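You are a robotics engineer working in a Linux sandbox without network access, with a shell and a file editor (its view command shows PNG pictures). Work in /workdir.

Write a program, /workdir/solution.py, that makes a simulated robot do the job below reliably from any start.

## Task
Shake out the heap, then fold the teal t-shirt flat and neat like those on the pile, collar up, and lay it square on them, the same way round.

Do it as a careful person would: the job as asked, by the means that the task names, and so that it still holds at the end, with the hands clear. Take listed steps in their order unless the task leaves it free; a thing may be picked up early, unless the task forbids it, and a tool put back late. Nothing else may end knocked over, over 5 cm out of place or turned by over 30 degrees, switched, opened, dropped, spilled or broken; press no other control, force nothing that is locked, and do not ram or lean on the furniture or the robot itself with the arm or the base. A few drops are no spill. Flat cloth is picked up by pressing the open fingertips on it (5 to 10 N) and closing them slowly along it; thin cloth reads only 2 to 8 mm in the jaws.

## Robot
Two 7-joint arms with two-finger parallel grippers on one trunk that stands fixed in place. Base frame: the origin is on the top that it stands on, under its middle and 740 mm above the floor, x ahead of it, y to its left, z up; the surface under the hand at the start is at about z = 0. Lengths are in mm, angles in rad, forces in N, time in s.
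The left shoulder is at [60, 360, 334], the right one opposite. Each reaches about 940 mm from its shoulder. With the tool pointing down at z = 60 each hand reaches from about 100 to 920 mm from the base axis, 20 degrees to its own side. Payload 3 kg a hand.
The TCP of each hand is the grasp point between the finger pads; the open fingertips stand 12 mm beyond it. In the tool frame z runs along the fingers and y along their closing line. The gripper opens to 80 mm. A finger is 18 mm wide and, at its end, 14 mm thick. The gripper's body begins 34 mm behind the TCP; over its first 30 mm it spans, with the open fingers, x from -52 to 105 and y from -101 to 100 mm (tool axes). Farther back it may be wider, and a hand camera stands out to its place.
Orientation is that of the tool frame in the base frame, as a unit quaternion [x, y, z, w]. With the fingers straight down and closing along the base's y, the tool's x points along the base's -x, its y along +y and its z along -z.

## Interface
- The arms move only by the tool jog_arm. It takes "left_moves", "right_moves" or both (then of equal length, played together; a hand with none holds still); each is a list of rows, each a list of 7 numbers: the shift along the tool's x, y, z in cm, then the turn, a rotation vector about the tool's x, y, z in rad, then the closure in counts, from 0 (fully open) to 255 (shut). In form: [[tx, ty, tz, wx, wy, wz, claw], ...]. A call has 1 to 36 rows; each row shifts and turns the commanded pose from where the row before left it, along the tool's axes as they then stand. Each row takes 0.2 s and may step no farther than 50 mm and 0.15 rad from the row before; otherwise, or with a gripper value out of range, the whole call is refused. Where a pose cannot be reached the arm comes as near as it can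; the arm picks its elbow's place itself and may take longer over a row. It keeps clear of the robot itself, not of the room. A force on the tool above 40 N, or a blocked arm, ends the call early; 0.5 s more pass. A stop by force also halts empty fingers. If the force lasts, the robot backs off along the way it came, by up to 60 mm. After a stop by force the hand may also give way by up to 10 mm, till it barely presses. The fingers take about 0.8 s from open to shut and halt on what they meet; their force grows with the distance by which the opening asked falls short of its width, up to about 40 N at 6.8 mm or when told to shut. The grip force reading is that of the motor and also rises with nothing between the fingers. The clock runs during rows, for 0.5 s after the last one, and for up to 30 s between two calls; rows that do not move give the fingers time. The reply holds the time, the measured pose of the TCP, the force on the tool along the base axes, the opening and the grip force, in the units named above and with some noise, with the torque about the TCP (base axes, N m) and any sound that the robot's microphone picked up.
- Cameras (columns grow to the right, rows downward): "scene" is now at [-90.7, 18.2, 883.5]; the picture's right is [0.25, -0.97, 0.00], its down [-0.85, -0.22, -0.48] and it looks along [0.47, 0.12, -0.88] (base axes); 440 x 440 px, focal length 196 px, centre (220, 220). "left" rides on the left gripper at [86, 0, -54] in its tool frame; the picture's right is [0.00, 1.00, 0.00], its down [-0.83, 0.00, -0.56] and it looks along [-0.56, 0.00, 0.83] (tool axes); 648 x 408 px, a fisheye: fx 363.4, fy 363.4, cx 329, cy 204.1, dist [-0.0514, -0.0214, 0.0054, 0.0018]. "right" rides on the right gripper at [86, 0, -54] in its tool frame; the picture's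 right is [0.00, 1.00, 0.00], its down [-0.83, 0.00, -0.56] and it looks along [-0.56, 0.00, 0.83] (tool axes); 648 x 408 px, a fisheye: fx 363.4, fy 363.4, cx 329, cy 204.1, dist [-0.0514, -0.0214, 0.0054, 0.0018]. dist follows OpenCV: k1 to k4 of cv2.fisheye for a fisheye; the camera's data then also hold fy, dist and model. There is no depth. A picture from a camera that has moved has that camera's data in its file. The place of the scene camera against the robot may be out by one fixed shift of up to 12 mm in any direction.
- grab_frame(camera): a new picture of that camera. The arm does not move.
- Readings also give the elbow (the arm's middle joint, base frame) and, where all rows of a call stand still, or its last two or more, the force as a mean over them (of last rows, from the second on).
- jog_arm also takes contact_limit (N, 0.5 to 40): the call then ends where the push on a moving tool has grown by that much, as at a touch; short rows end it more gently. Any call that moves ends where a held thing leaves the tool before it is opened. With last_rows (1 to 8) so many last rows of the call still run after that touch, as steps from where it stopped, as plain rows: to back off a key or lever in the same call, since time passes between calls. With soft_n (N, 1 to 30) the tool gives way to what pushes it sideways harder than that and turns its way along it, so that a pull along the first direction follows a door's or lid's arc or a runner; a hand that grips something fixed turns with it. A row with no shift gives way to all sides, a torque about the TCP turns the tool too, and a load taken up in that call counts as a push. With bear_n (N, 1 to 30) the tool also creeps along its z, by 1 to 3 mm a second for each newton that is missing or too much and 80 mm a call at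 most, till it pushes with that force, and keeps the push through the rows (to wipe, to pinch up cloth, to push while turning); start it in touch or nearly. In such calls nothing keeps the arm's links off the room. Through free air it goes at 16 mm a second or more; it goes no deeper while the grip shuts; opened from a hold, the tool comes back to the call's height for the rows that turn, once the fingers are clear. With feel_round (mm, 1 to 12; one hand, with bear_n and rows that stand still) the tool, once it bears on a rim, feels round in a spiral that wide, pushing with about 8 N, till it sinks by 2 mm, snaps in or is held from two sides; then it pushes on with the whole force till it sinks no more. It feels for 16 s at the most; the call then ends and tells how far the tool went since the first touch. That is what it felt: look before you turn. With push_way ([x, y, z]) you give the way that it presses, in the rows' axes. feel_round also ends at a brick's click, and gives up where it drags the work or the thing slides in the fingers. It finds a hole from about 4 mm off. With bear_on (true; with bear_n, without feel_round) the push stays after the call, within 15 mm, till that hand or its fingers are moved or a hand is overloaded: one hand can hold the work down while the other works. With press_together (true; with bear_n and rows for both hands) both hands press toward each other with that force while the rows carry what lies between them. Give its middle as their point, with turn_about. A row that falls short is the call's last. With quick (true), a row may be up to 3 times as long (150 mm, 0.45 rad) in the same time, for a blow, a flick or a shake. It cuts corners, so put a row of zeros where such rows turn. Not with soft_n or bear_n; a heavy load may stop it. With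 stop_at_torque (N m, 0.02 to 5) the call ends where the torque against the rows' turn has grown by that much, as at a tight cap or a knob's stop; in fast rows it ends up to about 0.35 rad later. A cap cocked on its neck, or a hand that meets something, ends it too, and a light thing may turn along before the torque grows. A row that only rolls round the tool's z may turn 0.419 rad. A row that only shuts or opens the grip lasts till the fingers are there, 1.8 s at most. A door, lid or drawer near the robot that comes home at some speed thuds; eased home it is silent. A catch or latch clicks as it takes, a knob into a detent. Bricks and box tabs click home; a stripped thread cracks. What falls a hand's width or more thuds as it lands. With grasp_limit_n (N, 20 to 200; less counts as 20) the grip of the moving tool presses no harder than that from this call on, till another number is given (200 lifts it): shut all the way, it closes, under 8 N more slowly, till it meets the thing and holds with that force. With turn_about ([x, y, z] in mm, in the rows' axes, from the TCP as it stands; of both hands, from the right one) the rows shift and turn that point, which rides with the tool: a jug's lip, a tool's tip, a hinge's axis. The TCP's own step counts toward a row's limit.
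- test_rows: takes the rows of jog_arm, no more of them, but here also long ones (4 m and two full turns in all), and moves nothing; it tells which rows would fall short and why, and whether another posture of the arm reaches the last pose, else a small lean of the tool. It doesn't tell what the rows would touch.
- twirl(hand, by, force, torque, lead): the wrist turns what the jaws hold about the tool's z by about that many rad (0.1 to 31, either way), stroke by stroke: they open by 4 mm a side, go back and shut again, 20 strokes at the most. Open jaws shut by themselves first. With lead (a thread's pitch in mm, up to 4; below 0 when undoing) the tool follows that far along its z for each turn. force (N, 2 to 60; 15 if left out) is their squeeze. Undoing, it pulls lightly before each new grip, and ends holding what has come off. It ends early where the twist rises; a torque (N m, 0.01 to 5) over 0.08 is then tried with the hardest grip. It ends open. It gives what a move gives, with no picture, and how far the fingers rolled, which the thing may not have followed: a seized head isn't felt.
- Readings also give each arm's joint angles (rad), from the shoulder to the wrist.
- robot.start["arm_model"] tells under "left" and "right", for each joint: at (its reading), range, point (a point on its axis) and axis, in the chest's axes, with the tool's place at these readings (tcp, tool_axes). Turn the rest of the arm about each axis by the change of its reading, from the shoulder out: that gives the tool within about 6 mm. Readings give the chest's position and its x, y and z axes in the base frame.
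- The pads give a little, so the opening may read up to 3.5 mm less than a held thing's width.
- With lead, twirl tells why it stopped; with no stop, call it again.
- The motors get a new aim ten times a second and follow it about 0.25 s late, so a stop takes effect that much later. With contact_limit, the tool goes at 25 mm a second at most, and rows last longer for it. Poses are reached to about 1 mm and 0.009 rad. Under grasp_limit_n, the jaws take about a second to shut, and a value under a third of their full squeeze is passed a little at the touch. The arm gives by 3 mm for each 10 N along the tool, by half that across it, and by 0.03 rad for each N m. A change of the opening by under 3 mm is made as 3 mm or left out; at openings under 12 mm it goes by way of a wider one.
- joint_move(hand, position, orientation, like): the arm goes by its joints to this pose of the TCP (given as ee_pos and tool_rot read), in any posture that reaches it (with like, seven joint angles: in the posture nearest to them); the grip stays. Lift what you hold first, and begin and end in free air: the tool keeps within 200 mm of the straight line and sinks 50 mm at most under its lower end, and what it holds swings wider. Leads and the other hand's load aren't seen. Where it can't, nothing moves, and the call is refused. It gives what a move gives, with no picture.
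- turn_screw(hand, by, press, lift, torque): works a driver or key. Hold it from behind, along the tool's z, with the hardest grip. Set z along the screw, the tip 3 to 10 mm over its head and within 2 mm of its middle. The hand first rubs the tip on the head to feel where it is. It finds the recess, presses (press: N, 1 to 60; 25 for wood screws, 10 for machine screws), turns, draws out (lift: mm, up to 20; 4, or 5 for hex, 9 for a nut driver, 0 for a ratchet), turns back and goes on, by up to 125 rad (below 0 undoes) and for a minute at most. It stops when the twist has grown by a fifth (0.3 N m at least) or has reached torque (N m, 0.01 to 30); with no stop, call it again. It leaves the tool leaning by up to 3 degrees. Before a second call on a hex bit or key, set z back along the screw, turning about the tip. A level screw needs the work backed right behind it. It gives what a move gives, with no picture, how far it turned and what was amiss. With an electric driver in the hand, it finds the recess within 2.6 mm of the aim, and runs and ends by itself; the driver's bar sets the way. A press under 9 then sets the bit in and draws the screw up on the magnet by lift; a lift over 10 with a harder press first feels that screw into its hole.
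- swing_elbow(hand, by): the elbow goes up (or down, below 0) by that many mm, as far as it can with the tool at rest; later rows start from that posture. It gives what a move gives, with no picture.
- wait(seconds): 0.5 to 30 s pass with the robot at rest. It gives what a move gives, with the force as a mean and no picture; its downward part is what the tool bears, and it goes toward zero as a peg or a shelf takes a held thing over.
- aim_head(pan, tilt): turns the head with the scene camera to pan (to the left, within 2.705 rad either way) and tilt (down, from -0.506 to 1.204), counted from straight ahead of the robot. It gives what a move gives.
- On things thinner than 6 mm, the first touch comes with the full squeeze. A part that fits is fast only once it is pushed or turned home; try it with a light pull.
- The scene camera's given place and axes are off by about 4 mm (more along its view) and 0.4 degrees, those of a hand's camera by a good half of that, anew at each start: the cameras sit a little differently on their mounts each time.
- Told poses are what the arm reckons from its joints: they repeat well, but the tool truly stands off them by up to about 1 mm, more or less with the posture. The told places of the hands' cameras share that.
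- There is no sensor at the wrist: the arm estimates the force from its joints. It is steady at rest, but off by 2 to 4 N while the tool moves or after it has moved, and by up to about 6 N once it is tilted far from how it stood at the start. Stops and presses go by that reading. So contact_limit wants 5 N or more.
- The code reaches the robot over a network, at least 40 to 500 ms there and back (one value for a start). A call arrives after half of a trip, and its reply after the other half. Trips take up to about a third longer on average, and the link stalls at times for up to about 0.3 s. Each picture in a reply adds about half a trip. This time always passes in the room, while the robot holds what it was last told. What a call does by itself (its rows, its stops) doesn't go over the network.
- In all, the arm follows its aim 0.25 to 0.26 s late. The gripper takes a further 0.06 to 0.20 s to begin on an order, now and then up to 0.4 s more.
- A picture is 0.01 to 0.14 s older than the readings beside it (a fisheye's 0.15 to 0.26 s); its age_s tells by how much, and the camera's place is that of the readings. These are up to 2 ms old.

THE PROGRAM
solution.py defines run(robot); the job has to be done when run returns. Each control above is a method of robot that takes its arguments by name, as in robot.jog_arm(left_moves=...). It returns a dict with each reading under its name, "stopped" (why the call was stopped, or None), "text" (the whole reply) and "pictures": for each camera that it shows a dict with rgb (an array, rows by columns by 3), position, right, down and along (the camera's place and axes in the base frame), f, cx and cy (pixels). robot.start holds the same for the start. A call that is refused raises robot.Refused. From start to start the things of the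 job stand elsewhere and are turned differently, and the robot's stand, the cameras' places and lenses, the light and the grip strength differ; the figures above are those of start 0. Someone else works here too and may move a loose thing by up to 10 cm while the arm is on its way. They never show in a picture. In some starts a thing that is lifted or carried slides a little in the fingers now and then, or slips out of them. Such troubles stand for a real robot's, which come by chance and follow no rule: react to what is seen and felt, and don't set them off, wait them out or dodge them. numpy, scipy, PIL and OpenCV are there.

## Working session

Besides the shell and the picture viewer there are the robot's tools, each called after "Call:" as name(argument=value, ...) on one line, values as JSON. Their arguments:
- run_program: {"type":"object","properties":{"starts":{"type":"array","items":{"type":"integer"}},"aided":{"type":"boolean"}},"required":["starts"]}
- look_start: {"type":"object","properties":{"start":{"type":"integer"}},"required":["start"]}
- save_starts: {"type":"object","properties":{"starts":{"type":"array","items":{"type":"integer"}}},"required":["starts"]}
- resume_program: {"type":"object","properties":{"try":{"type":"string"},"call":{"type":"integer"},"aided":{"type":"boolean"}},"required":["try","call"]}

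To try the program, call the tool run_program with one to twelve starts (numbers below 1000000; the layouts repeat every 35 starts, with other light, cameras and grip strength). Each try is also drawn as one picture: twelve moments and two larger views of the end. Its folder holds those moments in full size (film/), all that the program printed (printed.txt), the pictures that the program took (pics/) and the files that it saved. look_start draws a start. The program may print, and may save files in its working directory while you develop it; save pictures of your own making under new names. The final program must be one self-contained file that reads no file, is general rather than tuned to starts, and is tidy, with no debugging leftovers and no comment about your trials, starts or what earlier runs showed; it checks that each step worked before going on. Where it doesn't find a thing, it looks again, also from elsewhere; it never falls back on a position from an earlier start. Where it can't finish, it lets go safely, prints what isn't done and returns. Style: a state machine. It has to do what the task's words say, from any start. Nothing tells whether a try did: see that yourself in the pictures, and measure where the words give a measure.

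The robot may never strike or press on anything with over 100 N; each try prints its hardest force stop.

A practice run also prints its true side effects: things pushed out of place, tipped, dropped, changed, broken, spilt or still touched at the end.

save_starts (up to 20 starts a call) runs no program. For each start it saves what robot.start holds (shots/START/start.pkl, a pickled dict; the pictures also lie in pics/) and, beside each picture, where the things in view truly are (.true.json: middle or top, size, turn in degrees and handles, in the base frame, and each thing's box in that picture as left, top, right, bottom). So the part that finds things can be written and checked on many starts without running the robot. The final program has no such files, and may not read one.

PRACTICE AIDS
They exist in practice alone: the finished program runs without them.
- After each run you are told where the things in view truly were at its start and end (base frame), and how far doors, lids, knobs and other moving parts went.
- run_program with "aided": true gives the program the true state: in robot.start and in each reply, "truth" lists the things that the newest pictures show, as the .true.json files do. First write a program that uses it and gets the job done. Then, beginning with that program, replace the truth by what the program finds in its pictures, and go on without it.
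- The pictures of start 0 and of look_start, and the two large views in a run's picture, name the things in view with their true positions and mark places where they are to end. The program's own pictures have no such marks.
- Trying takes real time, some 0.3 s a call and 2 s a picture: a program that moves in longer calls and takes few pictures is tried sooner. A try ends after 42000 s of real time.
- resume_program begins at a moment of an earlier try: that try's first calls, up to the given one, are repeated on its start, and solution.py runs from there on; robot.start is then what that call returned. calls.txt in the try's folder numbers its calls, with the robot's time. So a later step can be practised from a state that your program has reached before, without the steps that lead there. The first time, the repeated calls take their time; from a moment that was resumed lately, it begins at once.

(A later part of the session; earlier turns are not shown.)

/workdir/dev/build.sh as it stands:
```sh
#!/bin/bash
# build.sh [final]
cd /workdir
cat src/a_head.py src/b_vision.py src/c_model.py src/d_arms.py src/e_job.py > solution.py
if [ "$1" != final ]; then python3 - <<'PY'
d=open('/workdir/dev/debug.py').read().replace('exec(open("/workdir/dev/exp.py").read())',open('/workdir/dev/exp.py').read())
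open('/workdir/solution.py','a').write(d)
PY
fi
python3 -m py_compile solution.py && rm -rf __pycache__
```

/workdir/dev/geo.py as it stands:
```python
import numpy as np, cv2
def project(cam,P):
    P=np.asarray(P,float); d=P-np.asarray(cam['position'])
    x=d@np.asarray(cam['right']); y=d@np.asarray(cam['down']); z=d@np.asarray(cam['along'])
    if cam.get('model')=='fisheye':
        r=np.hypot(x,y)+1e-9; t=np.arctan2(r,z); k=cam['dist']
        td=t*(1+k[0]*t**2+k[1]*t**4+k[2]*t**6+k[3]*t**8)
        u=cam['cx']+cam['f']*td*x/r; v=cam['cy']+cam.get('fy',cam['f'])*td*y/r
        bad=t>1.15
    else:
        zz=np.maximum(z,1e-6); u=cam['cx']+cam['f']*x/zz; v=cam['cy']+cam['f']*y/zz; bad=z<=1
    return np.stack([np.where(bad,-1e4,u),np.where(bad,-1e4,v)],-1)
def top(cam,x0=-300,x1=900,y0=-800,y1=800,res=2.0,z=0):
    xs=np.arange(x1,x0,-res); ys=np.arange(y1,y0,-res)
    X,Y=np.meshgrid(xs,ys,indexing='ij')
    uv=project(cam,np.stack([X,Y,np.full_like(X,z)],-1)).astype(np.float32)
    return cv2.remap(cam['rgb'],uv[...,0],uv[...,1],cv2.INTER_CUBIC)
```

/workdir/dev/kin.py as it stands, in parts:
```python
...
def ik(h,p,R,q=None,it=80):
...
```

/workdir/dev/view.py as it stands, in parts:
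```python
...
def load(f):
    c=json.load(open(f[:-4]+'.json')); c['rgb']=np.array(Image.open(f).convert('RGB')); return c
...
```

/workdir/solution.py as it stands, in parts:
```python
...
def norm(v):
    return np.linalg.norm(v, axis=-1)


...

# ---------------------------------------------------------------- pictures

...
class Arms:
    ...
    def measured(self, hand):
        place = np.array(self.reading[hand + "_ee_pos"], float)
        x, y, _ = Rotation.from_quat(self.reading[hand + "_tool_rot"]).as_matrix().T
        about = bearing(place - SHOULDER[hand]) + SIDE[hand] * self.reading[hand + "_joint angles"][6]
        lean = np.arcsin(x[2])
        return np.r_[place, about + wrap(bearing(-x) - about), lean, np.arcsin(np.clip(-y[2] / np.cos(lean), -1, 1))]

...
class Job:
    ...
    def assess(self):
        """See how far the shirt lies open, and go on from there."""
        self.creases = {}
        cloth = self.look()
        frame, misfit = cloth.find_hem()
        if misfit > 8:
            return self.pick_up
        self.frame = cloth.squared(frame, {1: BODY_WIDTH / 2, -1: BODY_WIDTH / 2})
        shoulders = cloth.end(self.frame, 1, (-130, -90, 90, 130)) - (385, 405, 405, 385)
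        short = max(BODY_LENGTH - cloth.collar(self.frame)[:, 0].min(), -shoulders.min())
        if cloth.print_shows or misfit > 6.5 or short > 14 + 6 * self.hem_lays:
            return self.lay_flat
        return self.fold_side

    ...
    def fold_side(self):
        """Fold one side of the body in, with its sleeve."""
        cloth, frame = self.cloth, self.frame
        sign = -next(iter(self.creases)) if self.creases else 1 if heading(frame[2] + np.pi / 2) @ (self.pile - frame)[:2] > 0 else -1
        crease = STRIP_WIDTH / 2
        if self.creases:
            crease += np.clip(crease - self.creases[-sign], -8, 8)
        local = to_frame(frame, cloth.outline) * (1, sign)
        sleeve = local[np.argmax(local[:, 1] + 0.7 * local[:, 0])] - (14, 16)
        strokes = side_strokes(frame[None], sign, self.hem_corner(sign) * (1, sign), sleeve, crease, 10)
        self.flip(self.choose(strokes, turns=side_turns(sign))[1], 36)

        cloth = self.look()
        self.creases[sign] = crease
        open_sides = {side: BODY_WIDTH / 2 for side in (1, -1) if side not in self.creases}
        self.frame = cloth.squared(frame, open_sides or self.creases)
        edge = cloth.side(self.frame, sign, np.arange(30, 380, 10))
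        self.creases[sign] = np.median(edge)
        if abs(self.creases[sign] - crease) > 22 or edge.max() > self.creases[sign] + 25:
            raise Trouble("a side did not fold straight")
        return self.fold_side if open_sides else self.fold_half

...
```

```bash
cd /workdir; wc -l src/*.py solution.py; cat > dev/mock.py <<'EOF'
"""Kinematic stand-in with synthetic pictures, to catch program errors before a real try."""
import sys, os, pickle, json, runpy, inspect, numpy as np, cv2
sys.path.insert(0,'/workdir/dev')
from kin import *
import geo
class Refused(Exception): pass
def W(F,pts):
    pts=np.array(pts,float); c,s=np.cos(F[2]),np.sin(F[2]); return F[:2]+pts@np.array([[c,s],[-s,c]])
def sym(h): return list(h)+[(a,-b) for a,b in h[::-1]]
HALF=[(0,160),(250,160),(250,195),(325,225),(385,150),(412,70),(432,50),(418,0)]
FOLDED=[(0,92),(405,92),(412,70),(432,50),(418,0)]
class Mock:
    Refused=Refused
    def __init__(s,i):
        s.start=pickle.load(open(f'/workdir/shots/{i}/start.pkl','rb'))
        T=json.load(open(f'/workdir/shots/{i}/pics/000_scene.true.json'))['things']
        P=[t for t in T if t['name'].startswith('folded')]
        s.pile=np.array([*P[0]['centre'][:2],np.radians(P[0]['yaw']-90)]) if P else np.array([300,170,0.05])
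        s.bg=geo.top(s.start['pictures']['scene'],-300,1100,-900,900,res=2)
        f=s.bg.astype(float); m=cv2.dilate(((f[...,1]-f[...,0])>0.12*(f[...,1]+f[...,0])).astype(np.uint8),np.ones((15,15),np.uint8))
        c=T[0]['centre']; q=s.px(np.array(c[:2])); wood=np.median(s.bg[q[1]+70:q[1]+90,q[0]-20:q[0]+20].reshape(-1,3),0)
        k=np.zeros_like(m); cv2.circle(k,tuple(map(int,q)),95,1,-1); s.bg[(m>0)&(k>0)]=wood
        cv2.fillPoly(s.bg,[s.px(W(s.pile,sym([(-150,125),(190,125)])))],(110,115,125))
        tip=np.array(T[0]['own_corners'][2][:2]); F=np.r_[c[:2],np.arctan2(*(tip-c[:2])[::-1])]
        s.shirt=W(F,[(130,0),(70,70),(0,85),(-100,40),(-90,-50),(0,-85),(70,-60)])
        s.p={h:np.array(s.start[h+'_ee_pos']) for h in ('left','right')}
        s.r={h:Rot.from_quat(s.start[h+'_tool_rot']) for h in s.p}
        s.q={h:np.array(s.start[h+'_joint angles']) for h in s.p}
        s.w={h:80. for h in s.p}; s.t=0; s.sides=[]; s.onpile=False
    def px(s,p): return np.stack([(900-p[...,1])/2,(1100-p[...,0])/2],-1).round().astype(np.int32)
    def reply(s):
        d=dict(s.start); d['time']=round(s.t,1); d['pictures']={}
        for h in s.p:
            d[h+'_ee_pos']=s.p[h].round(1).tolist(); d[h+'_tool_rot']=s.r[h].as_quat().tolist(); d[h+'_width']=round(s.w[h]); d[h+'_joint angles']=s.q[h].tolist()
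        return d
    def jog_arm(s,left_moves=None,right_moves=None,quick=False,**kw):
        if left_moves and right_moves: assert len(left_moves)==len(right_moves)
        for h,m in (('left',left_moves),('right',right_moves)):
            if not m: continue
            assert 1<=len(m)<=36; n=len(m); json.dumps(m); bad=0
            for row in m:
                k=3 if quick else 1
                assert np.linalg.norm(row[:3])<=5*k+1e-6 and np.linalg.norm(row[3:6])<=0.15*k+1e-6 and 0<=row[6]<=255,row
                s.p[h]=s.p[h]+s.r[h].apply(np.array(row[:3])*10); s.r[h]=s.r[h]*Rot.from_rotvec(row[3:6]); s.w[h]=max(3.,80*(1-row[6]/255))
                s.q[h],e,a=ik(h,s.p[h],s.r[h],s.q[h],it=12)
                if e>8 or a>0.05: bad=(s.p[h].round(),round(e),round(a,2),s.q[h].round(2))
            if bad: print('!!! SHORT',h,bad)
        for fr in inspect.stack():
            L=fr.frame.f_locals; fn=fr.function
            if fn=='shake' and 'frames' in L: s.shirt=W(L['frames'][0],[(55,0),(110,60),(300,70),(400,10),(300,-60),(110,-70)])
            if fn=='spread' and 'frames' in L: s.shirt=W(L['frames'][0],sym([(0,160),(250,160),(260,215),(330,230),(345,50)]))
            if fn=='lay_flat' and 'best' in L: s.F=L['frames'][L['best']]; s.shirt=W(s.F,sym(HALF)); s.sides=[]
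            if fn=='fold_side' and 'sign' in L and kw.get('bear_n'):
                s.sides.append(L['sign']); a,b=(FOLDED if k in s.sides else HALF for k in (1,-1)); s.shirt=W(s.F,list(a)+[(x,-y) for x,y in b[::-1]])
            if fn=='fold_half' and kw.get('bear_n'): s.shirt=W(s.F,sym([(210,92)]+FOLDED[1:]))
            if fn=='carry' and kw.get('bear_n'): s.shirt=None
        s.t+=0.2*n+0.8
        return s.reply()
    def grab_frame(s,camera):
        s.t+=0.3
        c=dict(s.start['pictures'][camera])
        if camera!='scene':
            R=s.r[camera]; c.update(position=s.p[camera]+R.apply([86,0,-54]),right=R.apply([0,1,0]),down=R.apply([-.83,0,-.558]),along=R.apply([-.558,0,.83]))
        im=s.bg.copy(); eye=np.array(c['position']); up=lambda p,z: eye[:2]+(p-eye[:2])*eye[2]/(eye[2]-z)
        if s.shirt is not None: cv2.fillPoly(im,[s.px(up(s.shirt,5))],(45,115,120))
        z=40 if s.shirt is not None else 62
        cv2.fillPoly(im,[s.px(up(W(s.pile,sym([(-111,45),(-92,91),(108,91)])),z))],(45,115,120))
        cv2.circle(im,tuple(map(int,s.px(up(W(s.pile,[(50,-12)])[0],z+11)))),20,(220,160,50),-1)
        H,Wd=c['rgb'].shape[:2]; u,v=np.meshgrid((np.arange(Wd)-c['cx'])/c['f'],(np.arange(H)-c['cy'])/c.get('fy',c['f']))
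        if camera!='scene':
            td=np.hypot(u,v)+1e-9; t=td.copy(); k=c['dist']
            for _ in range(8): t=td/(1+k[0]*t**2+k[1]*t**4+k[2]*t**6+k[3]*t**8)
            u,v=u/td*np.tan(t),v/td*np.tan(t)
        d=u[...,None]*np.array(c['right'])+v[...,None]*np.array(c['down'])+np.array(c['along'])
        P=eye+d*(eye[2]/np.maximum(-d[...,2:],1e-3))
        c['rgb']=cv2.remap(im,((900-P[...,1])/2).astype(np.float32),((1100-P[...,0])/2).astype(np.float32),cv2.INTER_LINEAR)
        return dict(stopped=None,pictures={camera:c})
    def aim_head(s,pan,tilt): s.t+=1; return s.reply()
    def wait(s,seconds): s.t+=seconds; return s.reply()
if __name__=='__main__':
    for i in sys.argv[1:]:
        os.makedirs(f'/tmp/mock{i}',exist_ok=True); os.chdir(f'/tmp/mock{i}'); os.environ['START']=i; print(i,end=': ')
        runpy.run_path('/workdir/solution.py')['run'](Mock(int(i)%35))
EOF
dev/build.sh; time python3 dev/mock.py 0; cut -c1-220 /tmp/mock0/log.txt
```

```text
    60 src/a_head.py
   193 src/b_vision.py
   130 src/c_model.py
   123 src/d_arms.py
   456 src/e_job.py
  1018 solution.py
  1980 total
0: survey assess pick_up shake spread assess lay_flat assess fold_side fold_side fold_half carry check
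STATE survey call 0 t 0.0 real 0
   1 jog 12 real 0 t 3.2  ('l', [340, 540, 380], 80, [0, 0, 0]) ('r', [340, -540, 380], 80, [0, 0, 0]) 
   2 aim_head {'pan': 0.0, 'tilt': 0.95}
   3 grab_frame {'camera': 'scene'}
   4 jog 7 real 0 t 6.7  ('l', [618, 510, 364], 80, [0, 0, 0]) ('r', [340, -540, 380], 80, [0, 0, 0]) 
   5 grab_frame {'camera': 'left'}
   search [220.    40.     5.93] 38.9 cpu 7.2
   pile [518.84 489.27   0.17] [224. 186.] frame None creases {} 0
STATE assess call 5 t 6.7 real 8
   6 jog 10 real 0 t 9.8  ('l', [490, 117, 514], 80, [0, 0, 0]) ('r', [340, -540, 380], 80, [0, 0, 0]) 
   7 grab_frame {'camera': 'left'}
   pile [518.84 489.27   0.17] [224. 186.] frame None creases {} 0
STATE pick_up call 7 t 9.8 real 8
   hold [39.11] {'right': array([339.62, 188.18,  16.  ,   0.71,   0.  ,   0.  ])}
   8 jog 19 real 0 t 14.7  ('l', [340, 540, 380], 80, [0, 0, 0]) ('r', [340, 188, 170], 80, [0, 0, 0]) 
   9 jog 6 real 0 t 16.7  ('r', [340, 188, 16], 40, [0, 0, 0]) 
   10 jog 6 real 0 t 18.7  ('r', [340, 188, 16], 3, [0, 0, 0]) 
   pile [518.84 489.27   0.17] [224. 186.] frame None creases {} 0
STATE shake call 10 t 18.7 real 8
   search [400.   140.    -1.57] 38.0 cpu 0.6
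   hold [38.83] {'right': array([400., 140., 540.,   0.,   0.,   0.])}
   11 jog 1 real 0 t 19.7  ('l', [340, 540, 380], 80, [0, 0, 0]) 
   12 jog 12 real 0 t 22.9  ('r', [400, 140, 540], 3, [0, 0, 0]) 
   13 jog 8 real 0 t 25.3  ('r', [400, 140, 540], 3, [0, 0, 0]) 
   14 jog 13 real 0 t 28.7  ('r', [400, -260, 130], 3, [0, 0, 0]) 
   pile [518.84 489.27   0.17] [224. 186.] frame None creases {} 0
STATE spread call 14 t 28.7 real 8
   15 jog 13 real 0 t 32.1  ('l', [479, 40, 344], 80, [0, 0, 0]) 
   16 grab_frame {'camera': 'left'}
   hold [38.07] {'left': array([401.  ,  68.03,  16.  ,  -0.06,   0.  ,   0.  ]), 'right': array([ 400., -260.,  130.,    0.,    0.,    0.])}
   17 jog 6 real 0 t 34.4  ('l', [401, 68, 110], 80, [0, 0, 0]) 
   18 jog 4 real 0 t 36.0  ('l', [401, 68, 16], 40, [0, 0, 0]) 
   19 jog 6 real 0 t 38.0  ('l', [401, 68, 16], 3, [0, 0, 0]) 
   search [568.24  39.71   3.62] 36.2 cpu 1.1
   hold [38.12] {'left': array([446.33, 155.54, 323.  ,   0.16,   0.  ,   0.  ]), 'right': array([ 527.17, -214.13,  323.  ,    0.22,    0.  ,    0.  ])}
   20 jog 15 real 0 t 41.8  ('l', [490, 247, 380], 3, [0, 0, 0]) ('r', [694, -143, 380], 3, [0, 0, 0]) 
   21 jog 11 real 0 t 44.8  ('l', [196, 82, 35], 3, [0, 0, 0]) ('r', [391, -290, 35], 3, [0, 0, 0]) 
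   22 jog 1 real 0 t 45.8  ('l', [196, 82, 35], 28, [0, 0, 0]) ('r', [391, -290, 35], 28, [0, 0, 0]) 
   23 jog 3 real 0 t 47.2  ('l', [178, 73, 110], 28, [0, 0, 0]) ('r', [373, -299, 110], 28, [0, 0, 0]) 
   pile [518.84 489.27   0.17] [224. 186.] frame None creases {} 0
STATE assess call 23 t 47.2 real 10
   24 jog 14 real 0 t 50.8  ('l', [340, 540, 380], 80, [0, 0, 0]) ('r', [496, -39, 514], 80, [0, 0, 0]) 
   25 grab_frame {'camera': 'right'}
   26 jog 4 real 0 t 52.7  ('l', [340, 540, 380], 80, [0, 0, 0]) ('r', [368, 22, 514], 80, [0, 0, 0]) 
   27 grab_frame {'camera': 'right'}
   pile [518.84 489.27   0.17] [224. 186.] frame [567.81  40.53  -2.65] creases {} 0
STATE lay_flat call 27 t 52.7 real 10
   chose [618.27 -64.81   2.96] 36.0 {'left': array([487.8 , 161.96,  16.  ,  -1.08,   0.  ,  -0.  ]), 'right': array([620.69, -95.29,  16.  ,   2.06,   0.  ,   0.  ])}
   28 jog 18 real 0 t 57.4  ('l', [488, 162, 110], 80, [0, 0, 0]) ('r', [621, -95, 110], 80, [0, 0, 0]) 
   29 jog 4 real 0 t 59.0  ('l', [488, 162, 16], 36, [0, 0, 0]) ('r', [621, -95, 16], 36, [0, 0, 0]) 
   30 jog 6 real 0 t 61.0  ('l', [488, 162, 16], 3, [0, 0, 0]) ('r', [621, -95, 16], 3, [0, 0, 0]) 
   31 jog 19 real 0 t 65.6  ('l', [201, 161, 480], 3, [0, 0, 0]) ('r', [147, -124, 480], 3, [0, 0, 0]) 
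   32 jog 15 real 0 t 69.4  ('l', [631, 80, 22], 3, [0, 0, 0]) ('r', [578, -205, 22], 3, [0, 0, 0]) 
   33 jog 1 real 0 t 70.4  ('l', [631, 80, 22], 28, [0, 0, 0]) ('r', [578, -205, 22], 28, [0, 0, 0]) 
   34 jog 3 real 0 t 71.8  ('l', [651, 76, 110], 28, [0, 0, 0]) ('r', [598, -208, 110], 28, [0, 0, 0]) 
   pile [518.84 489.27   0.17] [224. 186.] frame [567.81  40.53  -2.65] creases {} 0
STATE assess call 34 t 71.8 real 12
   35 jog 16 real 0 t 75.8  ('l', [485, -25, 514], 80, [0, 0, 0]) ('r', [340, -540, 380], 80, [0, 0, 0]) 
   36 grab_frame {'camera': 'left'}
   pile [518.84 489.27   0.17] [224. 186.] frame [618.61 -64.36  -3.32] creases {} 0
STATE fold_side call 36 t 75.8 real 12
   hold [36.72] {'left': array([350.83, 196.68,  16.  ,  -0.18,   0.  ,  -0.  ]), 'right': array([631.66,  79.73,  16.  ,  -0.18,   0.  ,  -0.  ])}
   37 jog 18 real 0 t 80.5  ('l', [351, 197, 110], 80, [0, 0, 0]) ('r', [632, 80, 110], 80, [0, 0, 0]) 
   38 jog 4 real 0 t 82.1  ('l', [351, 197, 16], 36, [0, 0, 0]) ('r', [632, 80, 16], 36, [0, 0, 0]) 
   39 jog 6 real 0 t 84.1  ('l', [351, 197, 16], 3, [0, 0, 0]) ('r', [632, 80, 16], 3, [0, 0, 0]) 
   40 jog 9 real 0 t 86.7  ('l', [312, -16, 32], 3, [0, 0, 0]) ('r', [616, -7, 26], 3, [0, 0, 0]) 
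   41 jog 1 real 0 t 87.7  ('l', [312, -16, 32], 28, [0, 0, 0]) ('r', [616, -7, 26], 28, [0, 0, 0]) 
   42 jog 3 real 0 t 89.1  ('l', [308, -34, 110], 28, [0, 0, 0]) ('r', [612, -25, 110], 28, [0, 0, 0]) 
   43 jog 16 real 0 t 93.1  ('l', [340, 540, 380], 80, [0, 0, 0]) ('r', [496, -5, 514], 80, [0, 0, 0]) 
   44 grab_frame {'camera': 'right'}
   pile [518.84 489.27   0.17] [224. 186.] frame [618.06 -64.81  -3.33] creases {-1: 93} 0
STATE fold_side call 44 t 93.1 real 12
   hold [35.84] {'left': array([ 271.65, -207.87,   16.  ,   -0.18,    0.  ,   -0.  ]), 'right': array([ 575.76, -204.72,   16.  ,   -0.18,    0.  ,   -0.  ])}
   45 jog 31 real 0 t 100.4  ('l', [272, -208, 110], 80, [0, 0, 0]) ('r', [576, -205, 110], 80, [0, 0, 0]) 
   46 jog 4 real 0 t 102.0  ('l', [272, -208, 16], 36, [0, 0, 0]) ('r', [576, -205, 16], 36, [0, 0, 0]) 
   47 jog 6 real 0 t 104.0  ('l', [272, -208, 16], 3, [0, 0, 0]) ('r', [576, -205, 16], 3, [0, 0, 0]) 
   48 jog 9 real 0 t 106.6  ('l', [310, -1, 32], 3, [0, 0, 0]) ('r', [593, -114, 26], 3, [0, 0, 0]) 
   49 jog 1 real 0 t 107.6  ('l', [310, -1, 32], 28, [0, 0, 0]) ('r', [593, -114, 26], 28, [0, 0, 0]) 
   50 jog 3 real 0 t 109.0  ('l', [313, 16, 110], 28, [0, 0, 0]) ('r', [596, -96, 110], 28, [0, 0, 0]) 
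   51 jog 14 real 0 t 112.6  ('l', [340, 540, 380], 80, [0, 0, 0]) ('r', [489, -62, 514], 80, [0, 0, 0]) 
   52 grab_frame {'camera': 'right'}
   pile [518.84 489.27   0.17] [224. 186.] frame [617.36 -65.74  -3.33] creases {-1: 93, 1: 91} 0
STATE fold_half call 52 t 112.6 real 13
   hold [28.89] {'left': array([618.47,   7.8 ,  16.  ,  -1.75,  -0.17,  -0.  ]), 'right': array([ 592.69, -133.04,   16.  ,    1.39,   -0.17,    0.  ])}
   53 jog 17 real 0 t 117.1  ('l', [618, 8, 110], 80, [0, 0, 0]) ('r', [593, -133, 110], 80, [0, 0, 0]) 
   54 jog 4 real 0 t 118.7  ('l', [618, 8, 16], 42, [0, 0, 0]) ('r', [593, -133, 16], 42, [0, 0, 0]) 
   55 jog 6 real 0 t 120.7  ('l', [618, 8, 16], 3, [0, 0, 0]) ('r', [593, -133, 16], 3, [0, 0, 0]) 
   56 jog 16 real 0 t 124.7  ('l', [246, 77, 42], 3, [0, 0, 0]) ('r', [220, -64, 42], 3, [0, 0, 0]) 
   57 jog 1 real 0 t 125.7  ('l', [246, 77, 42], 28, [0, 0, 0]) ('r', [220, -64, 42], 28, [0, 0, 0]) 
   58 jog 3 real 0 t 127.1  ('l', [228, 80, 110], 28, [0, 0, 0]) ('r', [202, -60, 110], 28, [0, 0, 0]) 
   59 jog 17 real 0 t 131.3  ('l', [598, 489, 364], 80, [0, 0, 0]) ('r', [340, -540, 380], 80, [0, 0, 0]) 
   60 grab_frame {'camera': 'left'}
   61 jog 13 real 0 t 135.0  ('l', [340, 540, 380], 80, [0, 0, 0]) ('r', [381, -7, 364], 80, [0, 0, 0]) 
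   62 grab_frame {'camera': 'right'}
   pile [518.93 489.25   0.17] [224. 186.] frame [303.88  -5.72  -3.33] creases {-1: 93, 1: 91} [220. 186.]
STATE carry call 62 t 135.0 real 13
   hold [ -87.04   38.69 -654.55] {'left': array([402.28, -24.03,  26.  ,  -1.75,   0.  ,  -0.  ])}
   63 jog 16 real 0 t 139.3  ('l', [402, -24, 110], 80, [0, 0, 0]) ('r', [340, -540, 380], 80, [0, 0, 0]) 
   64 jog 3 real 0 t 140.7  ('l', [402, -24, 26], 44, [0, 0, 0]) 
   65 jog 6 real 0 t 142.7  ('l', [402, -24, 26], 3, [0, 0, 0]) 
   66 jog 36 real 0 t 150.7  ('l', [386, 466, 320], 3, [0, 0, 0]) 
   67 jog 2 real 0 t 151.9  ('l', [386, 466, 320], 3, [0, 0, 0]) 
   68 jog 13 real 0 t 155.3  ('l', [618, 507, 77], 3, [0, 0, 0]) 
   69 jog 1 real 0 t 156.3  ('l', [618, 507, 77], 36, [0, 0, 0]) 
   70 jog 4 real 0 t 157.9  ('l', [637, 510, 181], 36, [0, 0, 0]) 
   pile [518.93 489.25   0.17] [224. 186.] frame [303.88  -5.72  -3.33] creases {-1: 93, 1: 91} [220. 186.]
STATE check call 70 t 157.9 real 13
   71 jog 16 real 0 t 161.9  ('l', [598, 489, 364], 80, [0, 0, 0]) ('r', [340, -540, 380], 80, [0, 0, 0]) 
   72 grab_frame {'camera': 'left'}
   73 jog 8 real 0 t 164.6  ('l', [598, 229, 174], 80, [0, 0, 0]) ('r', [340, -540, 380], 80, [0, 0, 0]) 
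   74 grab_frame {'camera': 'left'}
   pile [518.93 489.25   0.17] [224. 186.] frame [303.88  -5.72  -3.33] creases {-1: 93, 1: 91} [220. 186.]
real	0m14.196s
user	0m13.807s
sys	0m0.311s
```

```bash
cd /workdir; ls; wc -l src/*.py dev/*.py; cat src/a_head.py src/b_vision.py
```

```text
dev
pics
runs
shots
solution.py
src
start0
   60 src/a_head.py
  193 src/b_vision.py
  130 src/c_model.py
  123 src/d_arms.py
  456 src/e_job.py
   87 dev/base.py
   55 dev/debug.py
    1 dev/exp.py
   17 dev/geo.py
   30 dev/kin.py
   83 dev/mock.py
   19 dev/view.py
 1254 total
"""Shake out the heaped t-shirt, fold it like those on the pile and lay it on them.

A state machine: each state makes one move with the cloth, looks at the result and
names the next state. Lengths are in mm, angles in rad, all in the base frame.
"""
import itertools

import cv2
import numpy as np
from scipy.spatial.transform import Rotation

HANDS = ("left", "right")
SIDE = {"left": 1, "right": -1}
OTHER = {"left": "right", "right": "left"}

# The shirt, lying flat. Its own frame starts in the middle of the hem and points to the collar.
BODY_WIDTH = 320
BODY_LENGTH = 432
ARMPIT = 250
CUFF = (325, 225)

MOST_STEPS = 40


class Trouble(Exception):
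    """A step did not go as planned."""


# ---------------------------------------------------------------- plane geometry

def heading(angle):
    return np.stack([np.cos(angle), np.sin(angle)], -1)


def bearing(v):
    return np.arctan2(v[..., 1], v[..., 0])


def norm(v):
    return np.linalg.norm(v, axis=-1)


def unit(v):
    return v / np.maximum(norm(v), 1e-9)[..., None]


def wrap(angle, period=2 * np.pi):
    return (angle + period / 2) % period - period / 2


def to_world(frame, along, across):
    """A frame is (x, y, angle); across counts to the left of its direction."""
    frame = np.asarray(frame, float)
    along, across = np.asarray(along)[..., None], np.asarray(across)[..., None]
    return frame[..., :2] + along * heading(frame[..., 2]) + across * heading(frame[..., 2] + np.pi / 2)


def to_frame(frame, points):
    offset = np.asarray(points, float) - frame[:2]
    return np.stack([offset @ heading(frame[2]), offset @ heading(frame[2] + np.pi / 2)], -1)


# ---------------------------------------------------------------- pictures

def project(camera, points):
    """Pixels of points in space; far outside the picture for those that it cannot show."""
    offset = points - np.asarray(camera["position"])
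    x, y, z = (offset @ np.asarray(camera[axis]) for axis in ("right", "down", "along"))
    radius = np.hypot(x, y) + 1e-9
    angle = np.arctan2(radius, z)
    if camera.get("model") == "fisheye":
        scale = angle * (1 + sum(k * angle ** (2 * i + 2) for i, k in enumerate(camera["dist"]))) / radius
    else:
        scale = 1 / np.maximum(z, 1e-6)
    pixels = np.stack([camera["cx"] + camera["f"] * scale * x,
                       camera["cy"] + camera.get("fy", camera["f"]) * scale * y], -1)
    return np.where((angle < 1.1)[..., None], pixels, -1e4)


def in_view(camera, pixels):
    """Which pixels lie in the picture and, for a hand's camera, clear of its open fingers."""
    rows, columns = np.shape(camera["rgb"])[:2]
    inside = ((pixels >= 1) & (pixels <= (columns - 2, rows - 2))).all(-1)
    if camera.get("model") != "fisheye":
        return inside
    x, y = np.moveaxis((pixels - (camera["cx"], camera["cy"])) / camera["f"], -1, 0)
    return inside & ~((y > 0.21) & (abs(x) > 0.3))


class Plan:
    """Pictures redrawn as seen from straight above; columns run along x, rows along y."""

    def __init__(self, cameras, centre, reach, height=0.0, step=2.0):
        self.step = step
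        self.origin = np.asarray(centre, float) - reach
        ticks = np.arange(0, 2 * reach, step)
        self.points = self.origin + np.stack(np.meshgrid(ticks, ticks), -1)
        self.rgb = np.zeros(self.points.shape[:2] + (3,), np.float32)
        self.seen = np.zeros(self.points.shape[:2], bool)
        for camera in cameras:
            pixels = project(camera, np.insert(self.points, 2, height, -1)).astype(np.float32)
            fresh = in_view(camera, pixels) & ~self.seen
            self.rgb[fresh] = cv2.remap(np.asarray(camera["rgb"], np.float32), pixels, None, cv2.INTER_LINEAR)[fresh]
            self.seen |= fresh
        self.rgb = cv2.GaussianBlur(self.rgb, (0, 0), 0.8)
        red, green, blue = self.rgb.transpose(2, 0, 1)
        self.teal = self.opened((green - red > 0.15 * (green + red) + 2) & (blue > 0.6 * green), 5)
        self.orange = self.opened((blue < 0.47 * green) & (red > 0.95 * green) & (red > 40), 9)

    def disc(self, size):
        size = 2 * int(size / self.step / 2) + 1
        return cv2.getStructuringElement(cv2.MORPH_ELLIPSE, (size, size))

    def opened(self, mask, size):
        return cv2.morphologyEx(mask.astype(np.uint8), cv2.MORPH_OPEN, self.disc(size)) > 0

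    def grown(self, mask, by):
        return cv2.dilate(mask.astype(np.uint8), self.disc(2 * by)) > 0

    def area(self, mask):
        return mask.sum() * self.step ** 2

    def blobs(self, mask, least):
        """The connected parts of a mask with at least this area, largest first."""
        _, labels, stats, _ = cv2.connectedComponentsWithStats(mask.astype(np.uint8))
        sizes = stats[1:, cv2.CC_STAT_AREA] * self.step ** 2
        return [labels == i + 1 for i in np.argsort(-sizes) if sizes[i] >= least]

    def outline(self, mask):
        contours, _ = cv2.findContours(mask.astype(np.uint8), cv2.RETR_EXTERNAL, cv2.CHAIN_APPROX_NONE)
        return self.origin + self.step * max(contours, key=len)[:, 0]

    def inside(self, polygon):
        corners = np.round((polygon - self.origin) / self.step).astype(np.int32)
        return cv2.fillPoly(np.zeros(self.seen.shape, np.uint8), [corners], 1) > 0

    def hull(self, mask):
        return self.inside(cv2.convexHull(self.points[mask].astype(np.float32))[:, 0])

    def sample(self, image, points):
        index = np.clip(np.round((points - self.origin) / self.step).astype(int), 0, len(image) - 1)
        return image[index[..., 1], index[..., 0]]


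def find_room(plan, cloth):
    """For each point of the plan, how far it lies inside the bare table top; below 0 outside it."""
    ring = plan.grown(cloth, 70) & ~plan.grown(cloth, 25) & plan.seen
    colour = np.log(cv2.GaussianBlur(plan.rgb, (0, 0), 1.0) + 8)
    colour -= np.median(colour[ring], 0)
    light = colour.mean(-1)
    alike = plan.seen & (light > -0.55) & (norm(colour - light[..., None]) < 0.14)
    parts = plan.blobs(plan.opened(alike | plan.grown(cloth, 25), 45), 150000)
    if not parts:
        raise Trouble("the table is not to be seen")
    bare = max(parts, key=lambda part: (part & ring).sum())
    for hole in plan.blobs(~bare, 0):
        if plan.area(hole) < 20000:
            bare |= hole
    inner, outer = (cv2.distanceTransform(m.astype(np.uint8), cv2.DIST_L2, 5) for m in (bare, ~bare))
    return plan.step * (inner - outer)


def box(frame, length, width):
    return to_world(frame, np.array([1, 1, -1, -1]) * length / 2, np.array([1, -1, -1, 1]) * width / 2)


def find_gear(plan, near, within):
    """The middle of the orange gear that is printed on the chest, or None."""
    middles = [plan.points[plan.hull(blob)].mean(0) for blob in plan.blobs(plan.orange, 900) if plan.area(blob) < 9000]
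    middles = [middle for middle in middles if norm(middle - near) < within]
    return min(middles, key=lambda middle: norm(middle - near), default=None)


def fit_box(points, angle):
    """Frame, length and width of the rectangle that an outline follows, turned about like angle."""
    def misfit(frame):
        local = to_frame(frame, points)
        low, high = np.percentile(local, [4, 96], axis=0)
        return np.minimum(np.minimum(abs(local - low), abs(local - high)).min(-1), 8).mean()

    frame = min((np.array([0, 0, angle + turn]) for turn in np.radians(np.arange(-30, 30, 0.5))), key=misfit)
    local = to_frame(frame, points)
    low, high = np.percentile(local, [2, 98], axis=0)
    frame[:2] = to_world(frame, *(low + high) / 2)
    return frame, *(high - low)


class Cloth:
    """The shirt as one look shows it."""

    def __init__(self, plan, teal):
        self.plan = plan
        self.outline = plan.outline(teal)
        self.mask = plan.inside(self.outline)
        self.middle = plan.points[self.mask].mean(0)
        self.area = plan.area(self.mask)
        self.gear = find_gear(plan, self.middle, 200)
        self.print_shows = self.gear is not None or plan.area(plan.opened(self.mask & ~teal, 9)) > 1500

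    def tip(self, reach):
        """The point of the outline where reach is greatest, and the way in which it points."""
        tip = self.outline[np.argmax(reach)]
        near = self.plan.points[self.mask & (norm(self.plan.points - tip) < 70)]
        return tip, unit(tip - near.mean(0))

    def find_hem(self):
        """The frame of the edge that looks most like the hem with its two sides, and its misfit."""
        corners = cv2.convexHull(self.outline.astype(np.float32))[:, 0]
        pairs = np.array([(p, q) for p, q in itertools.permutations(corners, 2) if abs(norm(p - q) - BODY_WIDTH) < 45])
        if not len(pairs):
            return None, np.inf
        frames = np.c_[pairs.mean(1), bearing(pairs[:, 0] - pairs[:, 1]) - np.pi / 2]
        sides, half = np.arange(15, 190, 25), BODY_WIDTH / 2 - 2
        stations = to_world(frames[:, None], np.r_[np.zeros(13), sides, sides],
                            np.r_[np.linspace(-half, half, 13), 0 * sides + half, 0 * sides - half])
        edge = np.where(self.mask, *(cv2.distanceTransform(m.astype(np.uint8), cv2.DIST_L2, 5) for m in (self.mask, ~self.mask)))
        misfit = np.minimum(self.plan.sample(edge, stations) * self.plan.step, 40).mean(-1)
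        along, across = (grid.ravel() for grid in np.meshgrid((40, 100, 160), (-120, -60, 0, 60, 120)))
        misfit += 5 * (~self.plan.sample(self.mask, to_world(frames[:, None], along, across))).sum(-1)
        return frames[np.argmin(misfit)], misfit.min()

    def side(self, frame, sign, along):
        """How far the cloth reaches out to one side of the frame at these places along it."""
        local = to_frame(frame, self.outline)
        return np.where(abs(local[:, 0] - np.asarray(along)[:, None]) < 3, sign * local[:, 1], -500).max(-1)

    def end(self, frame, sign, across):
        """Where the cloth ends (sign 1) or begins (-1) along the frame at these places across it."""
        local = to_frame(frame, self.outline)
        return sign * np.where(abs(local[:, 1] - np.asarray(across)[:, None]) < 3, sign * local[:, 0], -900).max(-1)

    def squared(self, frame, widths):
        """The frame set true to the hem and to those sides (sign: half width) that are named."""
        along = np.arange(30, 210, 10)
        for _ in range(3):
            lines = [sign * (straight(along, self.side(frame, sign, along)) - (0, half)) for sign, half in widths.items()]
            slope, shift = np.clip(np.mean(lines, 0), (-0.15, -40), (0.15, 40))
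            hem = np.clip(np.median(self.end(frame, -1, np.arange(-60, 61, 10))), -60, 60)
            frame = np.r_[to_world(frame, hem, shift), frame[2] + np.arctan(slope)]
        return frame

    def collar(self, frame):
        """The two points where the collar stands out farthest, in the frame's terms."""
        local = to_frame(frame, self.outline)
        halves = (local[(sign * local[:, 1] > 15) & (sign * local[:, 1] < 85)] for sign in (1, -1))
        return np.array([half[np.argmax(half[:, 0])] if len(half) else (0, 0) for half in halves])


def straight(x, y):
    """Slope and offset of a line through points, heedless of a few stray ones."""
    first, second = np.triu_indices(len(x), 3)
    slope = np.median((y[second] - y[first]) / (x[second] - x[first]))
    return np.array([slope, np.median(y - slope * x)])
```

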